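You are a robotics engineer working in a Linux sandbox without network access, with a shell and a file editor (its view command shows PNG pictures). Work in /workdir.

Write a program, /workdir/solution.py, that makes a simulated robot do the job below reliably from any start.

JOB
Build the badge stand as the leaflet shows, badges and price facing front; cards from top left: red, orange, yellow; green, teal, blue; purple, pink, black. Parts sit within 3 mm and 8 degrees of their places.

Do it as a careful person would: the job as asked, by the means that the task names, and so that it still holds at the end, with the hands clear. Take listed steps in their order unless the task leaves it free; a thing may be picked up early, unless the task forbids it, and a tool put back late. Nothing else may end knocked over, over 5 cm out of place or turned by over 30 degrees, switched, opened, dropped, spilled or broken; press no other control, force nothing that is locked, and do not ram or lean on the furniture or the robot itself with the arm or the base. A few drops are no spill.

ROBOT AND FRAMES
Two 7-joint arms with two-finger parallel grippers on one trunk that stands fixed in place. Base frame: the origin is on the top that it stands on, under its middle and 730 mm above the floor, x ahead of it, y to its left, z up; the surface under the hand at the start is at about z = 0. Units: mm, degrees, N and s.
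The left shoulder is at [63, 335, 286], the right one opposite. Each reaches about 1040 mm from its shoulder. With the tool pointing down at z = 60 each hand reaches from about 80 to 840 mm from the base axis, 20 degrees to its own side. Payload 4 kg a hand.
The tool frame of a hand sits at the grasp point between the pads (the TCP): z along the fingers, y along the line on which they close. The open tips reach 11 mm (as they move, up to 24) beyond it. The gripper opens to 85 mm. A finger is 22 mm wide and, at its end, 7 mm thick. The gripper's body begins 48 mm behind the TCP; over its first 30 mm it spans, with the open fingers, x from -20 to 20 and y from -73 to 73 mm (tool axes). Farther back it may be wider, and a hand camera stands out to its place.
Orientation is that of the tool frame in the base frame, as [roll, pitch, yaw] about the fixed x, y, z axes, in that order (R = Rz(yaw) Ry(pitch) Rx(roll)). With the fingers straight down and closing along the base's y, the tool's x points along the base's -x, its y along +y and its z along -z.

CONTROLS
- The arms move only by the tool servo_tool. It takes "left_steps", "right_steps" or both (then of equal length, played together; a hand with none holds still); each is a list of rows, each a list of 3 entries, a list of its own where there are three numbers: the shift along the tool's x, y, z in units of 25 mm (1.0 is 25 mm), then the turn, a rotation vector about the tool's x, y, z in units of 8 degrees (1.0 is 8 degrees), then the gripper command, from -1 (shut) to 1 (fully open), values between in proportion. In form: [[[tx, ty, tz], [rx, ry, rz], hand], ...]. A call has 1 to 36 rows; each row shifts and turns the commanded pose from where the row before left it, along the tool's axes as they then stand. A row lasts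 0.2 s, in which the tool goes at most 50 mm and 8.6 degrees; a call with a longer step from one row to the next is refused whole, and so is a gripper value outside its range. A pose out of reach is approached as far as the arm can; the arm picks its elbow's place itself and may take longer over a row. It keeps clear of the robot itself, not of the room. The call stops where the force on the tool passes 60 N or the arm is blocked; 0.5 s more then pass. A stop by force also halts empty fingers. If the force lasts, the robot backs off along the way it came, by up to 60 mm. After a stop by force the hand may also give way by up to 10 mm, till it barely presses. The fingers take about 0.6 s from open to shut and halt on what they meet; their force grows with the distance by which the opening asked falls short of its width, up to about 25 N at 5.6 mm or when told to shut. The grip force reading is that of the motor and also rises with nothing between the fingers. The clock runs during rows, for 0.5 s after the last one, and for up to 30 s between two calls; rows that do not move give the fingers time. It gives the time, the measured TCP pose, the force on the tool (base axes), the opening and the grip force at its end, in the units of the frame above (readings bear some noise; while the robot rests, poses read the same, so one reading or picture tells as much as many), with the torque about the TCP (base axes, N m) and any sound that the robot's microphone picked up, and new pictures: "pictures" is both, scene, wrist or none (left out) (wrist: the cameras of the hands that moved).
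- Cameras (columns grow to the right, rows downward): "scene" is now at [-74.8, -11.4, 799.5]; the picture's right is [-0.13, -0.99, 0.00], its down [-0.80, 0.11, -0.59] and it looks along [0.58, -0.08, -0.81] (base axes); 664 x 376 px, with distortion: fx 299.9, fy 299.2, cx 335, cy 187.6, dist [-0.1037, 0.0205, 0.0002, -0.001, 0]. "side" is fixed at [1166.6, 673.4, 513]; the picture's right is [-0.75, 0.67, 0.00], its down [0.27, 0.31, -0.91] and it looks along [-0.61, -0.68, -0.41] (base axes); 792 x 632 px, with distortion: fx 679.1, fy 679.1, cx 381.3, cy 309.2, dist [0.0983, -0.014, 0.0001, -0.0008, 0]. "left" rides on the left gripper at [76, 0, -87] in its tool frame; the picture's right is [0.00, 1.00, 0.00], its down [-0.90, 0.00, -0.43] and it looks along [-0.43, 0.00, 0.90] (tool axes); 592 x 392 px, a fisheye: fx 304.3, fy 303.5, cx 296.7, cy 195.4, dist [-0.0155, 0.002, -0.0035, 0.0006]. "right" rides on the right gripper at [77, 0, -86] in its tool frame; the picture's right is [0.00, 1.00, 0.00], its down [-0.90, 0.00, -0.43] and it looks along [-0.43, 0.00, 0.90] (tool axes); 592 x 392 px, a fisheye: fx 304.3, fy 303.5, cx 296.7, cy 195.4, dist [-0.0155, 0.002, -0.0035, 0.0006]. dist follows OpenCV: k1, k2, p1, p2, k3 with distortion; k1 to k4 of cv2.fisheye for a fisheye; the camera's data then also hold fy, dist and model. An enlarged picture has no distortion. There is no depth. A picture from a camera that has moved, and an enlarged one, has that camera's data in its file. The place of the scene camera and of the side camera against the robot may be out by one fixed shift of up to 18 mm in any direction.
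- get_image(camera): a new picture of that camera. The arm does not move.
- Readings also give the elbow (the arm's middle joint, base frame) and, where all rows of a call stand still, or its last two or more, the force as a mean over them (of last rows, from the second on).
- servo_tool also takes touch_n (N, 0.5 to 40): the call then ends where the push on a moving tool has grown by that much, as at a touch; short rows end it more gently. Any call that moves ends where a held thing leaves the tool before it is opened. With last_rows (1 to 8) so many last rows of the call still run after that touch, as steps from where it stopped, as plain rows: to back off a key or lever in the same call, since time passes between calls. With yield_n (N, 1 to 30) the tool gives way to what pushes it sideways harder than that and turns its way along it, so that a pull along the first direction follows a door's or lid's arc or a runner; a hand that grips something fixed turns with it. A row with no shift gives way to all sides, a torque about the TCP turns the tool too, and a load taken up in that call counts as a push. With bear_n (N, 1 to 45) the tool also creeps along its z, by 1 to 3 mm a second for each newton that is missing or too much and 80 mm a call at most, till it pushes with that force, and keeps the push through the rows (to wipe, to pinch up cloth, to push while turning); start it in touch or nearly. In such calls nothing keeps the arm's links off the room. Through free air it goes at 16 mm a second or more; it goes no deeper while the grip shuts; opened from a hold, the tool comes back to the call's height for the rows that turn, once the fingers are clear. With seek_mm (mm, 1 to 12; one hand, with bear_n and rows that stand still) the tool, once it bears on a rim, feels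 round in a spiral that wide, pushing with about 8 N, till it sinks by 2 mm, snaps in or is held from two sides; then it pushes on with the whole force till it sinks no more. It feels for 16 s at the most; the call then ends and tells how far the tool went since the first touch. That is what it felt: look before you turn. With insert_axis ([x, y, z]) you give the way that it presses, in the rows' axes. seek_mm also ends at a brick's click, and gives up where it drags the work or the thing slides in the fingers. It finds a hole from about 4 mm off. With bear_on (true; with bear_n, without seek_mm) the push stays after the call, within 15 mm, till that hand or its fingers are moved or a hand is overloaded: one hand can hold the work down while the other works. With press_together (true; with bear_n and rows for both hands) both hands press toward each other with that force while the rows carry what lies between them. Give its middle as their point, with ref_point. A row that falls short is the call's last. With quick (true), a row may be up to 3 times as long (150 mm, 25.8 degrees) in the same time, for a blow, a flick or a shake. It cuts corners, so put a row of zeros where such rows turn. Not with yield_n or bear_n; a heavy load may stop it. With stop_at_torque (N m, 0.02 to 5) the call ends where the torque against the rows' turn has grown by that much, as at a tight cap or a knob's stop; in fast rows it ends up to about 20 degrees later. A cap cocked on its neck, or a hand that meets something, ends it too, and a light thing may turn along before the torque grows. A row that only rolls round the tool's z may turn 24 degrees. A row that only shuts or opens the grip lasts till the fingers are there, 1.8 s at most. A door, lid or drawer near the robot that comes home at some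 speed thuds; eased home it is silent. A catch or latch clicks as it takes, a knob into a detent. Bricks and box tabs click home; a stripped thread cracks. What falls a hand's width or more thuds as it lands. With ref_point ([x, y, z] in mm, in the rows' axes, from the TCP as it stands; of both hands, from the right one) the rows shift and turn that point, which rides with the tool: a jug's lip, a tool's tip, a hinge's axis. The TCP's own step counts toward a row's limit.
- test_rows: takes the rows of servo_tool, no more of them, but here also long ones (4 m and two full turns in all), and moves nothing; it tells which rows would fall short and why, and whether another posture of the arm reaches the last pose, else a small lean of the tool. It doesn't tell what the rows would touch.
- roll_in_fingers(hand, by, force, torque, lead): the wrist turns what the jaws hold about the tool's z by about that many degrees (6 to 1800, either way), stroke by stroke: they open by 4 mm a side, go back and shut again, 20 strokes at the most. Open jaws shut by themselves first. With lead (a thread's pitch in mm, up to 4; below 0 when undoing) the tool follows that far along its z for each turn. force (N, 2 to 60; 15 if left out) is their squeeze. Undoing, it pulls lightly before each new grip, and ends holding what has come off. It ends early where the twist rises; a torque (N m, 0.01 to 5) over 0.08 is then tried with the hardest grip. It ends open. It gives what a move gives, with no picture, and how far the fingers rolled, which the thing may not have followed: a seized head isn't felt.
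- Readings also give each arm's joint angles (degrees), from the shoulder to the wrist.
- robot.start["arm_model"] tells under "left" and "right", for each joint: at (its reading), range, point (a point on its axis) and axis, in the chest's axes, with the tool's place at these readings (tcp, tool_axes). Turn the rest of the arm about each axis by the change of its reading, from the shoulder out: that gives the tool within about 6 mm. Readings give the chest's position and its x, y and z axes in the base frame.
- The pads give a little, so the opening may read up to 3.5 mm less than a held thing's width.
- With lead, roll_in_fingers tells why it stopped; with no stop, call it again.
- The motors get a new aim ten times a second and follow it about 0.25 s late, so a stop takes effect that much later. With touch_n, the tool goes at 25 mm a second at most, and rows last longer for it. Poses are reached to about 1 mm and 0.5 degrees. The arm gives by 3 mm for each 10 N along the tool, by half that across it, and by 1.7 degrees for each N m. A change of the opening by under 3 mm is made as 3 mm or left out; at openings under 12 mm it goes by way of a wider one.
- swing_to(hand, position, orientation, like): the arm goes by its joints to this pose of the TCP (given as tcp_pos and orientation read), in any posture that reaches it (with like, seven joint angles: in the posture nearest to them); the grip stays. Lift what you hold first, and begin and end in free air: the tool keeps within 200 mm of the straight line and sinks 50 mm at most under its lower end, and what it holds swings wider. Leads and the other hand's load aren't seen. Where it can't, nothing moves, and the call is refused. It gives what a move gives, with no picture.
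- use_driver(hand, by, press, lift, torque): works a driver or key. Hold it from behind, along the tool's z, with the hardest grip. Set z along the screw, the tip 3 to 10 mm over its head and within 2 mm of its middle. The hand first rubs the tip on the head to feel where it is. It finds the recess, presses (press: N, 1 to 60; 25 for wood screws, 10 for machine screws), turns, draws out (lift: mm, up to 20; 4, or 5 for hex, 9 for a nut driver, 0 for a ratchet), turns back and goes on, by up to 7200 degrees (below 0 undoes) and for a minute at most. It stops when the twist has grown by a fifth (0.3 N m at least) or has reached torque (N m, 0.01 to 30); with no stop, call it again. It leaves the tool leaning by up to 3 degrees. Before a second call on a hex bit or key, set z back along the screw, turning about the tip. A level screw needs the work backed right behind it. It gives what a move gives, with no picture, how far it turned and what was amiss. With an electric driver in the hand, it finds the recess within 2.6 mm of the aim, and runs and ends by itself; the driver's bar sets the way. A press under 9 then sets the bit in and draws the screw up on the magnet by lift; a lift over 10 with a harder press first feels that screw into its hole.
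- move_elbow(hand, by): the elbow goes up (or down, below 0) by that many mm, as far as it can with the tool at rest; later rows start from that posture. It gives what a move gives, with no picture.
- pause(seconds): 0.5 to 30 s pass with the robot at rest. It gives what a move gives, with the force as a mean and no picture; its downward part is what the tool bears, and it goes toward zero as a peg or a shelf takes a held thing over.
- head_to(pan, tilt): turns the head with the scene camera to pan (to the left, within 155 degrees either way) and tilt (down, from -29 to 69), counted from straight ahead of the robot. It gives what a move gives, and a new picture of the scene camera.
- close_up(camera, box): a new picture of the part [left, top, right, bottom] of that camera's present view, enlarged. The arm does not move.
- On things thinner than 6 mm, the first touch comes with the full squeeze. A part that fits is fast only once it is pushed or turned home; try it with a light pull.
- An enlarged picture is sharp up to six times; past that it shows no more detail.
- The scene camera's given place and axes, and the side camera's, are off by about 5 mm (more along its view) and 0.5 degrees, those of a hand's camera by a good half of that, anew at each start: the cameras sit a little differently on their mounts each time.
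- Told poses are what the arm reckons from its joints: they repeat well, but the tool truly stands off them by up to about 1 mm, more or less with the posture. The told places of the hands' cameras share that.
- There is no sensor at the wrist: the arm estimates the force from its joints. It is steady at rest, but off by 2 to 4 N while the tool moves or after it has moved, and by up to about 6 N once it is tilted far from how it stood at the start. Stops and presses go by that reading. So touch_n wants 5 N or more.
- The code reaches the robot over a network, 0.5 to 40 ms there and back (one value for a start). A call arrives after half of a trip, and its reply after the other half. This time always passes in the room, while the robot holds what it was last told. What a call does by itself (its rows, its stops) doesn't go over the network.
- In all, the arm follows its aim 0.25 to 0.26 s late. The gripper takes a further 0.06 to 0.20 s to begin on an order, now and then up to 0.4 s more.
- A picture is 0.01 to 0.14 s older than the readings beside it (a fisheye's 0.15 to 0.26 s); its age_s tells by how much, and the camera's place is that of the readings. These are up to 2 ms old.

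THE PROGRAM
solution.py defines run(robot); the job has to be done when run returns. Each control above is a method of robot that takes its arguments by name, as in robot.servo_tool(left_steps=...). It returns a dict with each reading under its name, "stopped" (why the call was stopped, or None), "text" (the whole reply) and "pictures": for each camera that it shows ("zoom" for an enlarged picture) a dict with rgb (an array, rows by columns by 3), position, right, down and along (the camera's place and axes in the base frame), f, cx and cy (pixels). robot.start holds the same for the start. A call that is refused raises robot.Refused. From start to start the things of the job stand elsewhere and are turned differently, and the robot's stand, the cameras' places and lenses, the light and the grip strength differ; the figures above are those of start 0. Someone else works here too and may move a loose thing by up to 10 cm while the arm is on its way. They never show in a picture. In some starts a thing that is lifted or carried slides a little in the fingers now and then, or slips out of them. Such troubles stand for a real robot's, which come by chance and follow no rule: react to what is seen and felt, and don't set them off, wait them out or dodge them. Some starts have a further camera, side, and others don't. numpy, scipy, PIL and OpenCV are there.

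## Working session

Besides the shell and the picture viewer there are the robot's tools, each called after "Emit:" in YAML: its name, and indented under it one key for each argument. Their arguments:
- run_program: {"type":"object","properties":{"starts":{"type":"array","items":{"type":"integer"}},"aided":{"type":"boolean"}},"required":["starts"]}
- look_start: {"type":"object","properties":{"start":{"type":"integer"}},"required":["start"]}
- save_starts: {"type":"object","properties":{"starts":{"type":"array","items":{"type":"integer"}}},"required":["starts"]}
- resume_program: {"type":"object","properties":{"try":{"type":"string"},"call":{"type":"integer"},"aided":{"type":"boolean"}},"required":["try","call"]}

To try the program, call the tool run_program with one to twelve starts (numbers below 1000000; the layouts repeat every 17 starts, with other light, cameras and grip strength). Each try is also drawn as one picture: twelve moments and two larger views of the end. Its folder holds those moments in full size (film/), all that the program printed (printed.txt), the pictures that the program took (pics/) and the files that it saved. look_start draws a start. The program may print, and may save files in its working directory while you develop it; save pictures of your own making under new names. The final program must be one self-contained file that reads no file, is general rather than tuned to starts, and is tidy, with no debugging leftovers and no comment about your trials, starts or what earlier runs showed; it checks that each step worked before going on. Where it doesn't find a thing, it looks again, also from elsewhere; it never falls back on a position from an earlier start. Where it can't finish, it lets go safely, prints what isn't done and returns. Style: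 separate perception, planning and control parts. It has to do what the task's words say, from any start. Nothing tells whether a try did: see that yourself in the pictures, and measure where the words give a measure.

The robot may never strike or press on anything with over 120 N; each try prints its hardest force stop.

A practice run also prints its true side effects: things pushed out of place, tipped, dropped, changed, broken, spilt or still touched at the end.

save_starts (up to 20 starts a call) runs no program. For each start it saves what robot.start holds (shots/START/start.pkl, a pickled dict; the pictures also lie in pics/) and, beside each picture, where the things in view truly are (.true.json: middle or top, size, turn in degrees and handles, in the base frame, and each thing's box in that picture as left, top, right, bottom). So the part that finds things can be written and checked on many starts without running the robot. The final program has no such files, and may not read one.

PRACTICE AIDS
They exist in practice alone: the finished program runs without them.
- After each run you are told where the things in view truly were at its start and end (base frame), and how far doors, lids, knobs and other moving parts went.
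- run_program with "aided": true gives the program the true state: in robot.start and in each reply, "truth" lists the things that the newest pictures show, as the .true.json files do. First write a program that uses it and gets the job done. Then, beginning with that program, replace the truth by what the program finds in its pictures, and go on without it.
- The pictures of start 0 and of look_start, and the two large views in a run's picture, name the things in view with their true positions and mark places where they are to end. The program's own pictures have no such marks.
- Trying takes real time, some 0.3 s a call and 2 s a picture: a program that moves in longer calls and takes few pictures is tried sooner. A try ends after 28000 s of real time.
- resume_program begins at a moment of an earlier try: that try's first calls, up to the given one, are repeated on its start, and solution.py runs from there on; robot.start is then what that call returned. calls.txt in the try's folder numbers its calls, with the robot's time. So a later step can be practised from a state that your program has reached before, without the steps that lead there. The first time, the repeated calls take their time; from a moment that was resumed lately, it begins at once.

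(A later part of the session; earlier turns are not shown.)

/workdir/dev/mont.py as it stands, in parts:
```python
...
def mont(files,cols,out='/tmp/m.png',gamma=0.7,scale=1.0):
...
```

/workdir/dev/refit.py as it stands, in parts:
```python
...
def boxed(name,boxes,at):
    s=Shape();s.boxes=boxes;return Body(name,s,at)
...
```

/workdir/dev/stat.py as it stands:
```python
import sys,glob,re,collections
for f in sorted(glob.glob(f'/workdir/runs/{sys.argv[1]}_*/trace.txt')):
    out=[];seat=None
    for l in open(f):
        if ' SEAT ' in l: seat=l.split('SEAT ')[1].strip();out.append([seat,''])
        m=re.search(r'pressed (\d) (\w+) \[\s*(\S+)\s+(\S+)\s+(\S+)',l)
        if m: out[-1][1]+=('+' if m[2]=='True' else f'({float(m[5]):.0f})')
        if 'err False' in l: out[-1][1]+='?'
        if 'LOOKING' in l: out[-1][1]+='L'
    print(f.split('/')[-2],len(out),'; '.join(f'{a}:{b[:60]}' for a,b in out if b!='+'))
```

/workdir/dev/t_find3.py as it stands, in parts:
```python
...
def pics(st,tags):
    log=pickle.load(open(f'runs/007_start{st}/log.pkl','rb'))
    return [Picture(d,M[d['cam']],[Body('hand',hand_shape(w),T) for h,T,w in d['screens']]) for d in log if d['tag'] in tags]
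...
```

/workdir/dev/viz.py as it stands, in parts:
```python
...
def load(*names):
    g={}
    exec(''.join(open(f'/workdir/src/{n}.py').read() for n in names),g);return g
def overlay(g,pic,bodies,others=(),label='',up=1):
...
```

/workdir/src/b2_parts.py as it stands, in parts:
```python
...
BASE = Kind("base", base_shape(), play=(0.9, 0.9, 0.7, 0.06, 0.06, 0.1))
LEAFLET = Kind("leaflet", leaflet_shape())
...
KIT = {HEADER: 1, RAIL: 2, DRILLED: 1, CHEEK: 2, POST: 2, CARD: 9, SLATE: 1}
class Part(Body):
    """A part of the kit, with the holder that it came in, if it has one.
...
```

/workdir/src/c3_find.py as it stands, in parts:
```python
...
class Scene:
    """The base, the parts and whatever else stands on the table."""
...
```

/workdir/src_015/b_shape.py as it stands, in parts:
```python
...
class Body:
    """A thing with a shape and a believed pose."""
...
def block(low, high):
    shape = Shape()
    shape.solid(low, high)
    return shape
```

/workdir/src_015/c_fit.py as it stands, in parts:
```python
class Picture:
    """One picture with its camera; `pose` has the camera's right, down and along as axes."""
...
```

Emit:
run_program:
  starts: [36,37,38,39,40,41,42,43,44,45,46,47]
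  aided: true

```text
start 36: the program ran to its end; ended at 894 s after 497 calls; force stops 0; side effects: none; picture: runs/016_start36/film.png
truly, at the start (base frame, mm): stepped cheek middle [725.0, -45.0, 57.0], turned 90.0 degrees; stepped cheek middle [725.0, 125.0, 57.0], turned 90.0 degrees; plain rail middle [575.0, -157.0, 20.0], turned 180.0 degrees; plain rail middle [575.0, -267.0, 20.0], turned 180.0 degrees; drilled rail middle [575.0, -212.0, 20.0], turned 180.0 degrees; dowel post middle [725.0, 255.0, 61.0], turned 90.0 degrees; dowel post middle [725.0, 325.0, 61.0], turned 90.0 degrees; header sign middle [575.0, -322.0, 30.0], turned 180.0 degrees; price slate middle [660.0, 320.0, 25.0], turned 90.0 degrees; red badge card middle [563.0, 220.0, 44.0], turned 90.0 degrees; orange badge card middle [663.0, 220.0, 44.0], turned 90.0 degrees; yellow badge card middle [463.0, 320.0, 44.0], turned 90.0 degrees; green badge card middle [613.0, 220.0, 44.0], turned 90.0 degrees; teal badge card middle [513.0, 220.0, 44.0], turned 90.0 degrees; blue badge card middle [513.0, 320.0, 44.0], turned 90.0 degrees; purple badge card middle [463.0, 220.0, 44.0], turned 90.0 degrees
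truly, at the end (base frame, mm): stepped cheek middle [560.0, -83.0, 66.0], turned 180.0 degrees; stepped cheek middle [560.0, 113.0, 66.0], turned 180.0 degrees; plain rail middle [559.0, 14.0, 83.0], turned 90.0 degrees; plain rail middle [605.0, 14.0, 53.0], turned 90.0 degrees; drilled rail middle [513.0, 14.0, 113.0], turned 90.0 degrees; dowel post middle [514.0, 129.0, 160.0], turned 90.0 degrees; dowel post middle [513.0, -99.0, 160.0], turned 90.0 degrees; header sign middle [513.0, 15.0, 217.0], turned -90.0 degrees; price slate middle [645.0, 15.0, 36.0], turned 90.0 degrees; red badge card middle [519.0, -48.0, 148.0], turned 90.0 degrees; orange badge card middle [519.0, 14.0, 148.0], turned 90.0 degrees; yellow badge card middle [519.0, 76.0, 148.0], turned 90.0 degrees; green badge card middle [565.0, -48.0, 118.0], turned 90.0 degrees; teal badge card middle [565.0, 14.0, 118.0], turned 90.0 degrees; blue badge card middle [565.0, 76.0, 118.0], turned 90.0 degrees; purple badge card middle [611.0, -48.0, 88.0], turned 90.0 degrees

start 37: the program ran to its end; ended at 903 s after 497 calls; force stops 0; side effects: none; picture: runs/016_start37/film.png
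truly, at the start (base frame, mm): stepped cheek middle [725.0, -45.0, 57.0], turned 90.0 degrees; stepped cheek middle [725.0, 125.0, 57.0], turned 90.0 degrees; plain rail middle [575.0, -157.0, 20.0], turned 180.0 degrees; plain rail middle [575.0, -267.0, 20.0], turned 180.0 degrees; drilled rail middle [575.0, -212.0, 20.0], turned 180.0 degrees; dowel post middle [725.0, 255.0, 61.0], turned 90.0 degrees; dowel post middle [725.0, 325.0, 61.0], turned 90.0 degrees; header sign middle [575.0, -322.0, 30.0], turned 180.0 degrees; price slate middle [660.0, 320.0, 25.0], turned 90.0 degrees; red badge card middle [563.0, 220.0, 44.0], turned 90.0 degrees; orange badge card middle [663.0, 220.0, 44.0], turned 90.0 degrees; yellow badge card middle [463.0, 320.0, 44.0], turned 90.0 degrees; green badge card middle [613.0, 220.0, 44.0], turned 90.0 degrees; teal badge card middle [513.0, 220.0, 44.0], turned 90.0 degrees; blue badge card middle [513.0, 320.0, 44.0], turned 90.0 degrees; purple badge card middle [463.0, 220.0, 44.0], turned 90.0 degrees
truly, at the end (base frame, mm): stepped cheek middle [560.0, -83.0, 66.0], turned -180.0 degrees; stepped cheek middle [560.0, 113.0, 66.0], turned 180.0 degrees; plain rail middle [606.0, 15.0, 53.0], turned 90.0 degrees; plain rail middle [560.0, 14.0, 83.0], turned -90.0 degrees; drilled rail middle [513.0, 14.0, 113.0], turned 90.0 degrees; dowel post middle [514.0, 128.0, 160.0], turned 90.0 degrees; dowel post middle [513.0, -100.0, 160.0], turned 90.0 degrees; header sign middle [514.0, 15.0, 217.0], turned -90.0 degrees; price slate middle [645.0, 14.0, 36.0], turned 90.0 degrees; red badge card middle [519.0, -48.0, 148.0], turned 90.0 degrees; orange badge card middle [519.0, 14.0, 148.0], turned 90.0 degrees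; yellow badge card middle [519.0, 76.0, 148.0], turned 90.0 degrees; green badge card middle [566.0, -48.0, 118.0], turned 90.0 degrees; teal badge card middle [566.0, 15.0, 118.0], turned 90.0 degrees; blue badge card middle [566.0, 76.0, 118.0], turned 90.0 degrees; purple badge card middle [611.0, -47.0, 88.0], turned 90.0 degrees

start 38: the program ran to its end; ended at 992 s after 528 calls; force stops 0; side effects: none; picture: runs/016_start38/film.png
truly, at the start (base frame, mm): stepped cheek middle [725.0, -45.0, 57.0], turned 90.0 degrees; stepped cheek middle [725.0, 125.0, 57.0], turned 90.0 degrees; plain rail middle [575.0, -157.0, 20.0], turned 180.0 degrees; plain rail middle [575.0, -267.0, 20.0], turned 180.0 degrees; drilled rail middle [575.0, -212.0, 20.0], turned 180.0 degrees; dowel post middle [725.0, 255.0, 61.0], turned 90.0 degrees; dowel post middle [725.0, 325.0, 61.0], turned 90.0 degrees; header sign middle [639.0, -325.0, 30.0], turned 7.0 degrees; price slate middle [660.0, 320.0, 25.0], turned 90.0 degrees; red badge card middle [563.0, 220.0, 44.0], turned 90.0 degrees; orange badge card middle [663.0, 220.0, 44.0], turned 90.0 degrees; yellow badge card middle [463.0, 320.0, 44.0], turned 90.0 degrees; green badge card middle [613.0, 220.0, 44.0], turned 90.0 degrees; teal badge card middle [513.0, 220.0, 44.0], turned 90.0 degrees; blue badge card middle [513.0, 320.0, 44.0], turned 90.0 degrees; purple badge card middle [463.0, 220.0, 44.0], turned 90.0 degrees
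truly, at the end (base frame, mm): stepped cheek middle [559.0, -83.0, 66.0], turned 180.0 degrees; stepped cheek middle [560.0, 113.0, 66.0], turned 180.0 degrees; plain rail middle [605.0, 15.0, 53.0], turned -90.0 degrees; plain rail middle [559.0, 14.0, 83.0], turned 90.0 degrees; drilled rail middle [513.0, 14.0, 113.0], turned -90.0 degrees; dowel post middle [513.0, 128.0, 160.0], turned 90.0 degrees; dowel post middle [513.0, -99.0, 160.0], turned 90.0 degrees; header sign middle [514.0, 15.0, 217.0], turned 90.0 degrees; price slate middle [645.0, 15.0, 36.0], turned 90.0 degrees; red badge card middle [518.0, -48.0, 148.0], turned 90.0 degrees; orange badge card middle [519.0, 14.0, 148.0], turned 90.0 degrees; yellow badge card middle [519.0, 76.0, 148.0], turned 90.0 degrees; green badge card middle [565.0, -48.0, 118.0], turned 90.0 degrees; teal badge card middle [565.0, 14.0, 118.0], turned 90.0 degrees; blue badge card middle [565.0, 76.0, 118.0], turned 90.0 degrees; purple badge card middle [611.0, -48.0, 88.0], turned 90.0 degrees
the header is in the fingers' way; looking for it

start 39: the simulator could not run this start; take another

start 40: the program ran to its end; ended at 376 s after 144 calls; force stops 0; side effects: none; picture: runs/016_start40/film.png
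truly, at the start (base frame, mm): stepped cheek middle [725.0, -45.0, 57.0], turned 90.0 degrees; stepped cheek middle [725.0, 125.0, 57.0], turned 90.0 degrees; plain rail middle [575.0, -157.0, 20.0], turned 180.0 degrees; plain rail middle [575.0, -267.0, 20.0], turned 180.0 degrees; drilled rail middle [575.0, -212.0, 20.0], turned 180.0 degrees; dowel post middle [725.0, 255.0, 61.0], turned 90.0 degrees; dowel post middle [725.0, 325.0, 61.0], turned 90.0 degrees; header sign middle [575.0, -322.0, 30.0], turned 180.0 degrees; price slate middle [660.0, 320.0, 25.0], turned 90.0 degrees; red badge card middle [563.0, 220.0, 44.0], turned 90.0 degrees; orange badge card middle [663.0, 220.0, 44.0], turned 90.0 degrees; yellow badge card middle [463.0, 320.0, 44.0], turned 90.0 degrees; green badge card middle [613.0, 220.0, 44.0], turned 90.0 degrees; teal badge card middle [513.0, 220.0, 44.0], turned 90.0 degrees; blue badge card middle [513.0, 320.0, 44.0], turned 90.0 degrees; purple badge card middle [463.0, 220.0, 44.0], turned 90.0 degrees
truly, at the end (base frame, mm): stepped cheek middle [725.0, -45.0, 57.0], turned 90.0 degrees; stepped cheek middle [796.0, 130.0, 1.0], turned 76.0 degrees; plain rail middle [575.0, -157.0, 20.0], turned 180.0 degrees; plain rail middle [575.0, -267.0, 20.0], turned 180.0 degrees; drilled rail middle [575.0, -212.0, 20.0], turned 180.0 degrees; dowel post middle [725.0, 255.0, 61.0], turned 90.0 degrees; dowel post middle [725.0, 325.0, 61.0], turned 90.0 degrees; header sign middle [575.0, -322.0, 30.0], turned 180.0 degrees; price slate middle [660.0, 320.0, 25.0], turned 90.0 degrees; red badge card middle [564.0, 220.0, 44.0], turned 90.0 degrees; orange badge card middle [664.0, 220.0, 44.0], turned 90.0 degrees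; yellow badge card middle [464.0, 320.0, 44.0], turned 90.0 degrees; green badge card middle [614.0, 220.0, 44.0], turned 90.0 degrees; teal badge card middle [514.0, 220.0, 44.0], turned 90.0 degrees; blue badge card middle [514.0, 320.0, 44.0], turned 90.0 degrees; purple badge card middle [464.0, 220.0, 44.0], turned 90.0 degrees
the cheek slipped out of the fingers; looking for it
the cheek is not to be seen

start 41: the program ran to its end; ended at 906 s after 500 calls; force stops 0; side effects: none; picture: runs/016_start41/film.png
truly, at the start (base frame, mm): stepped cheek middle [725.0, -45.0, 57.0], turned 90.0 degrees; stepped cheek middle [725.0, 125.0, 57.0], turned 90.0 degrees; plain rail middle [448.0, 48.0, 20.0], turned 89.0 degrees; plain rail middle [612.0, -264.0, 20.0], turned 4.0 degrees; drilled rail middle [575.0, -212.0, 20.0], turned 180.0 degrees; dowel post middle [725.0, 255.0, 61.0], turned 90.0 degrees; dowel post middle [725.0, 325.0, 61.0], turned 90.0 degrees; header sign middle [575.0, -322.0, 30.0], turned 180.0 degrees; price slate middle [660.0, 320.0, 25.0], turned 90.0 degrees; red badge card middle [563.0, 220.0, 44.0], turned 90.0 degrees; orange badge card middle [663.0, 220.0, 44.0], turned 90.0 degrees; yellow badge card middle [463.0, 320.0, 44.0], turned 90.0 degrees; green badge card middle [613.0, 220.0, 44.0], turned 90.0 degrees; teal badge card middle [513.0, 220.0, 44.0], turned 90.0 degrees; blue badge card middle [513.0, 320.0, 44.0], turned 90.0 degrees; purple badge card middle [463.0, 220.0, 44.0], turned 90.0 degrees
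truly, at the end (base frame, mm): stepped cheek middle [559.0, 113.0, 66.0], turned -180.0 degrees; stepped cheek middle [560.0, -83.0, 66.0], turned -180.0 degrees; plain rail middle [606.0, 15.0, 53.0], turned -90.0 degrees; plain rail middle [559.0, 15.0, 83.0], turned 90.0 degrees; drilled rail middle [513.0, 14.0, 113.0], turned -90.0 degrees; dowel post middle [514.0, -100.0, 160.0], turned 90.0 degrees; dowel post middle [513.0, 128.0, 160.0], turned 89.0 degrees; header sign middle [514.0, 13.0, 217.0], turned 90.0 degrees; price slate middle [645.0, 14.0, 36.0], turned 90.0 degrees; red badge card middle [519.0, -48.0, 148.0], turned 90.0 degrees; orange badge card middle [519.0, 14.0, 148.0], turned 90.0 degrees; yellow badge card middle [519.0, 76.0, 148.0], turned 90.0 degrees; green badge card middle [565.0, -47.0, 118.0], turned 90.0 degrees; teal badge card middle [565.0, 15.0, 118.0], turned 90.0 degrees; blue badge card middle [565.0, 76.0, 118.0], turned 90.0 degrees; purple badge card middle [612.0, -48.0, 88.0], turned 90.0 degrees

start 42: the program ran to its end; ended at 1080 s after 533 calls; force stops 0; side effects: none; picture: runs/016_start42/film.png
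truly, at the start (base frame, mm): stepped cheek middle [725.0, -45.0, 57.0], turned 90.0 degrees; stepped cheek middle [725.0, 125.0, 57.0], turned 90.0 degrees; plain rail middle [575.0, -157.0, 20.0], turned 180.0 degrees; plain rail middle [575.0, -267.0, 20.0], turned 180.0 degrees; drilled rail middle [575.0, -212.0, 20.0], turned 180.0 degrees; dowel post middle [725.0, 255.0, 61.0], turned 90.0 degrees; dowel post middle [725.0, 325.0, 61.0], turned 90.0 degrees; header sign middle [575.0, -322.0, 30.0], turned 180.0 degrees; price slate middle [660.0, 320.0, 25.0], turned 90.0 degrees; red badge card middle [563.0, 220.0, 44.0], turned 90.0 degrees; orange badge card middle [663.0, 220.0, 44.0], turned 90.0 degrees; yellow badge card middle [463.0, 320.0, 44.0], turned 90.0 degrees; green badge card middle [613.0, 220.0, 44.0], turned 90.0 degrees; teal badge card middle [513.0, 220.0, 44.0], turned 90.0 degrees; blue badge card middle [513.0, 320.0, 44.0], turned 90.0 degrees; purple badge card middle [463.0, 220.0, 44.0], turned 90.0 degrees
truly, at the end (base frame, mm): stepped cheek middle [559.0, 113.0, 66.0], turned -180.0 degrees; stepped cheek middle [560.0, -83.0, 66.0], turned -180.0 degrees; plain rail middle [560.0, 14.0, 83.0], turned -90.0 degrees; plain rail middle [605.0, 15.0, 53.0], turned 90.0 degrees; drilled rail middle [513.0, 15.0, 113.0], turned 90.0 degrees; dowel post middle [725.0, 255.0, 61.0], turned 90.0 degrees; dowel post middle [725.0, 325.0, 61.0], turned 90.0 degrees; header sign middle [575.0, -322.0, 30.0], turned 180.0 degrees; price slate middle [660.0, 320.0, 25.0], turned 90.0 degrees; red badge card middle [519.0, -48.0, 148.0], turned 90.0 degrees; orange badge card middle [519.0, 14.0, 148.0], turned 90.0 degrees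; yellow badge card middle [519.0, 76.0, 148.0], turned 90.0 degrees; green badge card middle [565.0, -48.0, 118.0], turned 90.0 degrees; teal badge card middle [565.0, 14.0, 118.0], turned 90.0 degrees; blue badge card middle [537.0, 292.0, 40.0], turned 94.0 degrees; purple badge card middle [464.0, 220.0, 44.0], turned 90.0 degrees
the plain rail is not where it was; looking for it
the drilled rail slipped out of the fingers; looking for it
the yellow card slipped out of the fingers; looking for it
the teal card slipped out of the fingers; looking for it
the blue card slipped out of the fingers; looking for it
the blue card is not to be seen

start 43: the program ran to its end; ended at 941 s after 508 calls; force stops 0; side effects: none; picture: runs/016_start43/film.png
truly, at the start (base frame, mm): stepped cheek middle [725.0, -45.0, 57.0], turned 90.0 degrees; stepped cheek middle [725.0, 125.0, 57.0], turned 90.0 degrees; plain rail middle [575.0, -157.0, 20.0], turned 180.0 degrees; plain rail middle [575.0, -267.0, 20.0], turned 180.0 degrees; drilled rail middle [575.0, -212.0, 20.0], turned 180.0 degrees; dowel post middle [725.0, 255.0, 61.0], turned 90.0 degrees; dowel post middle [725.0, 325.0, 61.0], turned 90.0 degrees; header sign middle [640.0, -322.0, 30.0], turned 176.0 degrees; price slate middle [660.0, 320.0, 25.0], turned 90.0 degrees; red badge card middle [563.0, 220.0, 44.0], turned 90.0 degrees; orange badge card middle [663.0, 220.0, 44.0], turned 90.0 degrees; yellow badge card middle [463.0, 320.0, 44.0], turned 90.0 degrees; green badge card middle [613.0, 220.0, 44.0], turned 90.0 degrees; teal badge card middle [513.0, 220.0, 44.0], turned 90.0 degrees; blue badge card middle [513.0, 320.0, 44.0], turned 90.0 degrees; purple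 badge card middle [463.0, 220.0, 44.0], turned 90.0 degrees
truly, at the end (base frame, mm): stepped cheek middle [559.0, 113.0, 66.0], turned -180.0 degrees; stepped cheek middle [560.0, -83.0, 66.0], turned -180.0 degrees; plain rail middle [560.0, 15.0, 83.0], turned 90.0 degrees; plain rail middle [605.0, 15.0, 53.0], turned 90.0 degrees; drilled rail middle [513.0, 15.0, 113.0], turned 90.0 degrees; dowel post middle [513.0, 129.0, 160.0], turned 89.0 degrees; dowel post middle [513.0, -99.0, 160.0], turned 90.0 degrees; header sign middle [514.0, 15.0, 217.0], turned -90.0 degrees; price slate middle [645.0, 15.0, 36.0], turned 90.0 degrees; red badge card middle [519.0, -47.0, 148.0], turned 90.0 degrees; orange badge card middle [519.0, 15.0, 148.0], turned 90.0 degrees; yellow badge card middle [518.0, 76.0, 148.0], turned 90.0 degrees; green badge card middle [566.0, -47.0, 118.0], turned 90.0 degrees; teal badge card middle [565.0, 15.0, 118.0], turned 90.0 degrees; blue badge card middle [565.0, 77.0, 118.0], turned 90.0 degrees; purple badge card middle [611.0, -47.0, 88.0], turned 90.0 degrees

start 44: the program ran to its end; ended at 904 s after 502 calls; force stops 0; side effects: none; picture: runs/016_start44/film.png
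truly, at the start (base frame, mm): stepped cheek middle [725.0, -45.0, 57.0], turned 90.0 degrees; stepped cheek middle [725.0, 125.0, 57.0], turned 90.0 degrees; plain rail middle [575.0, -157.0, 20.0], turned 180.0 degrees; plain rail middle [575.0, -267.0, 20.0], turned 180.0 degrees; drilled rail middle [575.0, -212.0, 20.0], turned 180.0 degrees; dowel post middle [725.0, 255.0, 61.0], turned 90.0 degrees; dowel post middle [725.0, 325.0, 61.0], turned 90.0 degrees; header sign middle [575.0, -322.0, 30.0], turned 180.0 degrees; price slate middle [660.0, 320.0, 25.0], turned 90.0 degrees; red badge card middle [563.0, 220.0, 44.0], turned 90.0 degrees; orange badge card middle [663.0, 220.0, 44.0], turned 90.0 degrees; yellow badge card middle [463.0, 320.0, 44.0], turned 90.0 degrees; green badge card middle [613.0, 220.0, 44.0], turned 90.0 degrees; teal badge card middle [513.0, 220.0, 44.0], turned 90.0 degrees; blue badge card middle [513.0, 320.0, 44.0], turned 90.0 degrees; purple badge card middle [463.0, 220.0, 44.0], turned 90.0 degrees
truly, at the end (base frame, mm): stepped cheek middle [560.0, 113.0, 66.0], turned 180.0 degrees; stepped cheek middle [560.0, -83.0, 66.0], turned 180.0 degrees; plain rail middle [606.0, 14.0, 53.0], turned 90.0 degrees; plain rail middle [560.0, 14.0, 83.0], turned 90.0 degrees; drilled rail middle [514.0, 14.0, 113.0], turned 90.0 degrees; dowel post middle [514.0, 128.0, 160.0], turned 89.0 degrees; dowel post middle [514.0, -100.0, 160.0], turned 90.0 degrees; header sign middle [514.0, 15.0, 217.0], turned -90.0 degrees; price slate middle [645.0, 15.0, 36.0], turned 90.0 degrees; red badge card middle [519.0, -48.0, 148.0], turned 90.0 degrees; orange badge card middle [519.0, 14.0, 148.0], turned 90.0 degrees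; yellow badge card middle [520.0, 76.0, 148.0], turned 90.0 degrees; green badge card middle [565.0, -48.0, 118.0], turned 90.0 degrees; teal badge card middle [565.0, 14.0, 118.0], turned 90.0 degrees; blue badge card middle [565.0, 76.0, 118.0], turned 90.0 degrees; purple badge card middle [612.0, -48.0, 88.0], turned 90.0 degrees

start 45: the program ran to its end; ended at 900 s after 500 calls; force stops 0; side effects: none; picture: runs/016_start45/film.png
truly, at the start (base frame, mm): stepped cheek middle [725.0, -45.0, 57.0], turned 90.0 degrees; stepped cheek middle [725.0, 125.0, 57.0], turned 90.0 degrees; plain rail middle [575.0, -157.0, 20.0], turned 180.0 degrees; plain rail middle [575.0, -267.0, 20.0], turned 180.0 degrees; drilled rail middle [575.0, -212.0, 20.0], turned 180.0 degrees; dowel post middle [725.0, 255.0, 61.0], turned 90.0 degrees; dowel post middle [725.0, 325.0, 61.0], turned 90.0 degrees; header sign middle [593.0, -353.0, 30.0], turned -177.0 degrees; price slate middle [660.0, 320.0, 25.0], turned 90.0 degrees; red badge card middle [563.0, 220.0, 44.0], turned 90.0 degrees; orange badge card middle [663.0, 220.0, 44.0], turned 90.0 degrees; yellow badge card middle [463.0, 320.0, 44.0], turned 90.0 degrees; green badge card middle [613.0, 220.0, 44.0], turned 90.0 degrees; teal badge card middle [513.0, 220.0, 44.0], turned 90.0 degrees; blue badge card middle [513.0, 320.0, 44.0], turned 90.0 degrees; purple badge card middle [463.0, 220.0, 44.0], turned 90.0 degrees
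truly, at the end (base frame, mm): stepped cheek middle [560.0, -83.0, 66.0], turned -180.0 degrees; stepped cheek middle [560.0, 113.0, 66.0], turned -180.0 degrees; plain rail middle [560.0, 14.0, 83.0], turned 90.0 degrees; plain rail middle [606.0, 15.0, 53.0], turned -90.0 degrees; drilled rail middle [514.0, 15.0, 113.0], turned -90.0 degrees; dowel post middle [513.0, 129.0, 160.0], turned 90.0 degrees; dowel post middle [514.0, -99.0, 160.0], turned 90.0 degrees; header sign middle [514.0, 15.0, 217.0], turned 90.0 degrees; price slate middle [645.0, 15.0, 36.0], turned 90.0 degrees; red badge card middle [519.0, -47.0, 148.0], turned 90.0 degrees; orange badge card middle [519.0, 14.0, 148.0], turned 90.0 degrees; yellow badge card middle [519.0, 76.0, 148.0], turned 90.0 degrees; green badge card middle [565.0, -48.0, 118.0], turned 90.0 degrees; teal badge card middle [565.0, 14.0, 118.0], turned 90.0 degrees; blue badge card middle [565.0, 76.0, 118.0], turned 90.0 degrees; purple badge card middle [611.0, -47.0, 88.0], turned 90.0 degrees

start 46: the program ran to its end; ended at 936 s after 506 calls; force stops 0; side effects: none; picture: runs/016_start46/film.png
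truly, at the start (base frame, mm): stepped cheek middle [725.0, -45.0, 57.0], turned 90.0 degrees; stepped cheek middle [725.0, 125.0, 57.0], turned 90.0 degrees; plain rail middle [575.0, -157.0, 20.0], turned 180.0 degrees; plain rail middle [575.0, -267.0, 20.0], turned 180.0 degrees; drilled rail middle [575.0, -212.0, 20.0], turned 180.0 degrees; dowel post middle [725.0, 255.0, 61.0], turned 90.0 degrees; dowel post middle [725.0, 325.0, 61.0], turned 90.0 degrees; header sign middle [575.0, -322.0, 30.0], turned 180.0 degrees; price slate middle [660.0, 320.0, 25.0], turned 90.0 degrees; red badge card middle [563.0, 220.0, 44.0], turned 90.0 degrees; orange badge card middle [663.0, 220.0, 44.0], turned 90.0 degrees; yellow badge card middle [463.0, 320.0, 44.0], turned 90.0 degrees; green badge card middle [613.0, 220.0, 44.0], turned 90.0 degrees; teal badge card middle [513.0, 220.0, 44.0], turned 90.0 degrees; blue badge card middle [513.0, 320.0, 44.0], turned 90.0 degrees; purple badge card middle [463.0, 220.0, 44.0], turned 90.0 degrees
truly, at the end (base frame, mm): stepped cheek middle [559.0, 113.0, 66.0], turned 180.0 degrees; stepped cheek middle [560.0, -83.0, 66.0], turned 180.0 degrees; plain rail middle [560.0, 14.0, 83.0], turned 90.0 degrees; plain rail middle [605.0, 14.0, 53.0], turned 90.0 degrees; drilled rail middle [513.0, 14.0, 113.0], turned 90.0 degrees; dowel post middle [513.0, 128.0, 160.0], turned 90.0 degrees; dowel post middle [514.0, -100.0, 160.0], turned 90.0 degrees; header sign middle [514.0, 14.0, 217.0], turned 90.0 degrees; price slate middle [645.0, 15.0, 36.0], turned 90.0 degrees; red badge card middle [519.0, -48.0, 148.0], turned 90.0 degrees; orange badge card middle [519.0, 14.0, 148.0], turned 90.0 degrees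; yellow badge card middle [519.0, 77.0, 148.0], turned 90.0 degrees; green badge card middle [566.0, -48.0, 118.0], turned 90.0 degrees; teal badge card middle [565.0, 14.0, 118.0], turned 90.0 degrees; blue badge card middle [565.0, 76.0, 118.0], turned 90.0 degrees; purple badge card middle [611.0, -48.0, 88.0], turned 90.0 degrees
the plain rail is not where it was; looking for it

start 47: the program ran to its end; ended at 910 s after 493 calls; force stops 0; side effects: none; picture: runs/016_start47/film.png
truly, at the start (base frame, mm): stepped cheek middle [725.0, -45.0, 57.0], turned 90.0 degrees; stepped cheek middle [725.0, 125.0, 57.0], turned 90.0 degrees; plain rail middle [575.0, -157.0, 20.0], turned 180.0 degrees; plain rail middle [575.0, -267.0, 20.0], turned 180.0 degrees; drilled rail middle [575.0, -212.0, 20.0], turned 180.0 degrees; dowel post middle [725.0, 255.0, 61.0], turned 90.0 degrees; dowel post middle [725.0, 325.0, 61.0], turned 90.0 degrees; header sign middle [761.0, -144.0, 30.0], turned 91.0 degrees; price slate middle [660.0, 320.0, 25.0], turned 90.0 degrees; red badge card middle [563.0, 220.0, 44.0], turned 90.0 degrees; orange badge card middle [663.0, 220.0, 44.0], turned 90.0 degrees; yellow badge card middle [463.0, 320.0, 44.0], turned 90.0 degrees; green badge card middle [613.0, 220.0, 44.0], turned 90.0 degrees; teal badge card middle [513.0, 220.0, 44.0], turned 90.0 degrees; blue badge card middle [513.0, 320.0, 44.0], turned 90.0 degrees; purple badge card middle [463.0, 220.0, 44.0], turned 90.0 degrees
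truly, at the end (base frame, mm): stepped cheek middle [560.0, 113.0, 66.0], turned -180.0 degrees; stepped cheek middle [560.0, -83.0, 66.0], turned 180.0 degrees; plain rail middle [560.0, 15.0, 83.0], turned -90.0 degrees; plain rail middle [605.0, 14.0, 53.0], turned -90.0 degrees; drilled rail middle [514.0, 14.0, 113.0], turned -90.0 degrees; dowel post middle [513.0, 128.0, 160.0], turned 90.0 degrees; dowel post middle [514.0, -100.0, 160.0], turned 90.0 degrees; header sign middle [514.0, 15.0, 217.0], turned -90.0 degrees; price slate middle [645.0, 15.0, 36.0], turned 90.0 degrees; red badge card middle [519.0, -48.0, 148.0], turned 90.0 degrees; orange badge card middle [519.0, 14.0, 148.0], turned 90.0 degrees; yellow badge card middle [519.0, 76.0, 148.0], turned 90.0 degrees; green badge card middle [565.0, -48.0, 118.0], turned 90.0 degrees; teal badge card middle [565.0, 14.0, 118.0], turned 90.0 degrees; blue badge card middle [565.0, 76.0, 118.0], turned 90.0 degrees; purple badge card middle [611.0, -48.0, 88.0], turned 90.0 degrees
```

```bash
cd /workdir && python3 dev/stat.py 016; ls runs/01[3456]_*/rec*.pkl | xargs -n1 dirname | uniq -c; cat dev/mont.py; grep -h "SEAT\|TROUBLE\|FOUND\|LOOKING" runs/016_start42/trace.txt | cut -c1-200 | tail -32
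```

```text
016_start36 18 
016_start37 18 
016_start38 18 right cheek:(0)+; header:L+
016_start40 1 left cheek:L
016_start41 18 left cheek:(1)+
016_start42 11 low rail:(-8)+; middle rail:L+; top rail:L+; yellow card:L+; teal card:L+; blue card:L
016_start43 18 
016_start44 18 
016_start45 18 
016_start46 18 middle rail:L+
016_start47 18 
      9 runs/013_start0
      3 runs/013_start12
      2 runs/013_start13
      5 runs/013_start14
      5 runs/013_start16
      1 runs/013_start3
      5 runs/013_start4
      2 runs/013_start5
      5 runs/013_start8
      1 runs/014_start17
      5 runs/014_start19
      2 runs/014_start21
      8 runs/014_start22
     12 runs/014_start23
      6 runs/014_start24
      5 runs/014_start26
      7 runs/014_start28
      7 runs/014_start30
      6 runs/014_start32
      1 runs/015_start24
      2 runs/015_start25
      5 runs/015_start27
     13 runs/015_start29
      1 runs/015_start30
      2 runs/015_start33
      1 runs/016_start38
      5 runs/016_start40
      9 runs/016_start42
      1 runs/016_start46
import sys,cv2,numpy as np
def mont(files,cols,out='/tmp/m.png',gamma=0.7,scale=1.0):
    ims=[cv2.imread(f) if isinstance(f,str) else f for f in files]
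    h=max(i.shape[0] for i in ims);w=max(i.shape[1] for i in ims)
    ims=[np.pad(i,((0,h-i.shape[0]),(0,w-i.shape[1]),(0,0))) for i in ims]
    while len(ims)%cols: ims.append(np.zeros_like(ims[0]))
    m=np.vstack([np.hstack(ims[i:i+cols]) for i in range(0,len(ims),cols)])
    m=((m/255.)**gamma*255).astype(np.uint8)
    if scale!=1: m=cv2.resize(m,None,fx=scale,fy=scale,interpolation=cv2.INTER_AREA)
    cv2.imwrite(out,m)
if __name__=='__main__': mont(sys.argv[2:],int(sys.argv[1]))
[44 t=137] SEAT left cheek
[66 t=182] SEAT right cheek
[91 t=238] SEAT low rail
[144 t=315] SEAT middle rail
[150 t=327] TROUBLE in pick Mislaid the plain rail is not where it was
[150 t=327]  LOOKING for plain rail [ 575.03 -158.13    9.36] lost150
[168 t=370]  FOUND plain rail [ 639.6  -146.99   20.27] x [ 1.   -0.01 -0.  ] z [0.   0.01 1.  ] TRUE plain rail [640.0, -146.0, 20.0] yaw 180.0 tilt 0 z [9.0, 31.0]
[210 t=431] SEAT top rail
[221 t=450] TROUBLE in reach Mislaid the drilled rail slipped out of the fingers
[221 t=450] TROUBLE in install Mislaid the drilled rail slipped out of the fingers
[221 t=450]  LOOKING for drilled rail [ 575.1 -213.4    9. ] lost221
[239 t=493]  FOUND drilled rail [ 575.01 -217.45   21.03] x [-1. -0.  0.] z [0.   0.03 1.  ] TRUE drilled rail [575.0, -216.0, 20.0] yaw -180.0 tilt 0 z [9.0, 31.0]
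[283 t=557] SEAT red card
[304 t=591] SEAT orange card
[325 t=626] SEAT yellow card
[334 t=644] TROUBLE in pick Mislaid the yellow card slipped out of the fingers
[334 t=644]  LOOKING for yellow card [460.54 318.65   9.  ] lost334
[351 t=682]  FOUND yellow card [459.74 319.11  44.01] x [-0.  1. -0.] z [0.03 0.   1.  ] TRUE yellow badge card [463.0, 320.0, 44.0] yaw 90.0 tilt 1 z [9.0, 79.0]
[374 t=725] SEAT green card
[395 t=761] SEAT teal card
[404 t=780] TROUBLE in pick Mislaid the teal card slipped out of the fingers
[404 t=780]  LOOKING for teal card [509.36 218.86   9.  ] lost404
[421 t=819]  FOUND teal card [511.34 218.72  44.81] x [-0.02  1.    0.  ] z [ 0.04 -0.    1.  ] TRUE teal badge card [514.0, 220.0, 44.0] yaw 90.0 tilt 2 z [9.0, 79.0]
[445 t=864] SEAT blue card
[453 t=880] TROUBLE in reach Mislaid the blue card slipped out of the fingers
[453 t=880] TROUBLE in install Mislaid the blue card slipped out of the fingers
[453 t=880]  LOOKING for blue card [529.19 225.26   9.  ] lost453
[533 t=1080] TROUBLE in find_again Trouble the blue card is not to be seen
[533 t=1080] TROUBLE in fill Trouble the blue card is not to be seen
```

```bash
cd /workdir && cat > dev/rec.py <<'EOF'
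import pickle,sys,glob,numpy as np
sys.path.insert(0,'/workdir/dev');from refit import *
def scene_of(st):
    K={k.name:k for k in KIT};S=Scene.__new__(Scene);S.base=Part(BASE,st['base']);S.mistaken=[];S.parts=[]
    S.mat=boxed('mat',*st['mat']);S.ground=[S.mat,Body('table',block((-200,-1000,-40),(1200,1000,0)),np.eye(4))]
    S.fixtures=[Part(LEAFLET,T) for T in st['fixtures']]
    for k,n,T,hs,tint,por in st['parts']:
        p=Part(K[k],T);p.name,p.tint=n,tint
        for h,H in zip(p.holders,hs): h.pose=H
        S.parts.append(p)
    return S
def load_rec(f):
    st=pickle.load(open(f,'rb'));S=scene_of(st['scene']);pics=[]
    for p in st['pics']:
        q=Picture(p['data'],Body('m',None,p['mount']),[boxed('screen',b,T) for b,T in p['screens']]);q.stance.pose=p['stance'];pics.append(q)
    return S,S.parts[st['part']],pics,st
def recs(run): return sorted(glob.glob(f'/workdir/runs/{run}/rec*.pkl'),key=lambda f:int(f.split('rec')[-1][:-4]))
EOF
cat > /tmp/t.py <<'EOF'
import sys;sys.path.insert(0,'/workdir/dev');from rec import *
ims=[]
for run,i in (('013_start0',0),('013_start4',0),('013_start14',0),('013_start16',0),('014_start19',0),('014_start23',0),('015_start27',0),('016_start40',0),('016_start42',4)):
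    f=recs(run)[i];S,p,pics,st=load_rec(f)
    print(f,p.name,len(pics),st['region'],pics[0].rgb.shape,[int(q.focal[0]) for q in pics],[ (t['name'],t['centre'],t['yaw'],t['tilt'],t.get('foot_top_z')) for t in st['truth'].values() if p.name.split()[0] in t['name']])
    q=pics[0]
    ims.append(overlay(g,q,[],label=run))
mont(ims,3,scale=0.85)
EOF
python3 /tmp/t.py
```

```text
/workdir/runs/013_start0/rec177.pkl drilled rail 7 (array([ 561.64, -164.5 ,   10.  ]), np.float64(258.0)) (592, 592, 3) [176, 218, 179, 273, 218, 212, 179] [('drilled rail', [567.0, -222.0, 20.0], 175.0, 90, [9.0, 31.0])]
/workdir/runs/013_start4/rec95.pkl cheek 7 (array([699.03, -18.8 ,  28.24]), np.float64(200.0)) (592, 592, 3) [294, 291, 341, 293, 293, 290, 339] [('stepped cheek', [561.0, -83.0, 66.0], 180.0, 0, [18.0, 113.0])]
/workdir/runs/013_start14/rec90.pkl cheek 7 (array([627.78,  -1.95,  28.25]), np.float64(200.0)) (592, 592, 3) [293, 299, 291, 356, 330, 316, 315] [('stepped cheek', [510.0, -83.0, 66.0], 180.0, 0, [18.0, 113.0])]
/workdir/runs/013_start16/rec190.pkl red card 7 (array([537.85,  79.16,  22.  ]), np.float64(158.0)) (592, 592, 3) [383, 417, 420, 469, 382, 381, 455] [('red badge card', [580.0, 172.0, 21.0], 132.0, 90, [5.0, 38.0])]
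/workdir/runs/014_start19/rec69.pkl cheek 7 (array([679.51, -65.37,  28.17]), np.float64(200.0)) (592, 592, 3) [295, 292, 300, 336, 357, 355, 301] [('stepped cheek', [725.0, 125.0, 57.0], 90.0, 0, [9.0, 104.0])]
/workdir/runs/014_start23/rec119.pkl plain rail 7 (array([ 582.44, -196.62,   10.  ]), np.float64(258.0)) (592, 592, 3) [222, 224, 180, 180, 222, 326, 180] [('plain rail', [570.0, -264.0, 20.0], 174.0, 90, [9.0, 31.0])]
/workdir/runs/015_start27/rec73.pkl cheek 7 (array([587.7 ,  30.82,  28.25]), np.float64(200.0)) (592, 592, 3) [299, 298, 294, 298, 293, 356, 300] [('stepped cheek', [590.0, 51.0, 77.0], -75.0, 0, [29.0, 124.0])]
/workdir/runs/016_start40/rec72.pkl cheek 7 (array([689.24, 106.58,  28.25]), np.float64(200.0)) (592, 592, 3) [291, 348, 344, 295, 351, 296, 304] [('stepped cheek', [796.0, 130.0, 1.0], 76.0, 109, [-23.0, 26.0])]
/workdir/runs/016_start42/rec470.pkl blue card 7 (array([529.62, 225.14,  22.  ]), np.float64(158.0)) (592, 592, 3) [379, 411, 412, 461, 484, 445, 371] [('blue badge card', [537.0, 292.0, 40.0], 94.0, 55, [5.0, 75.0])]
```

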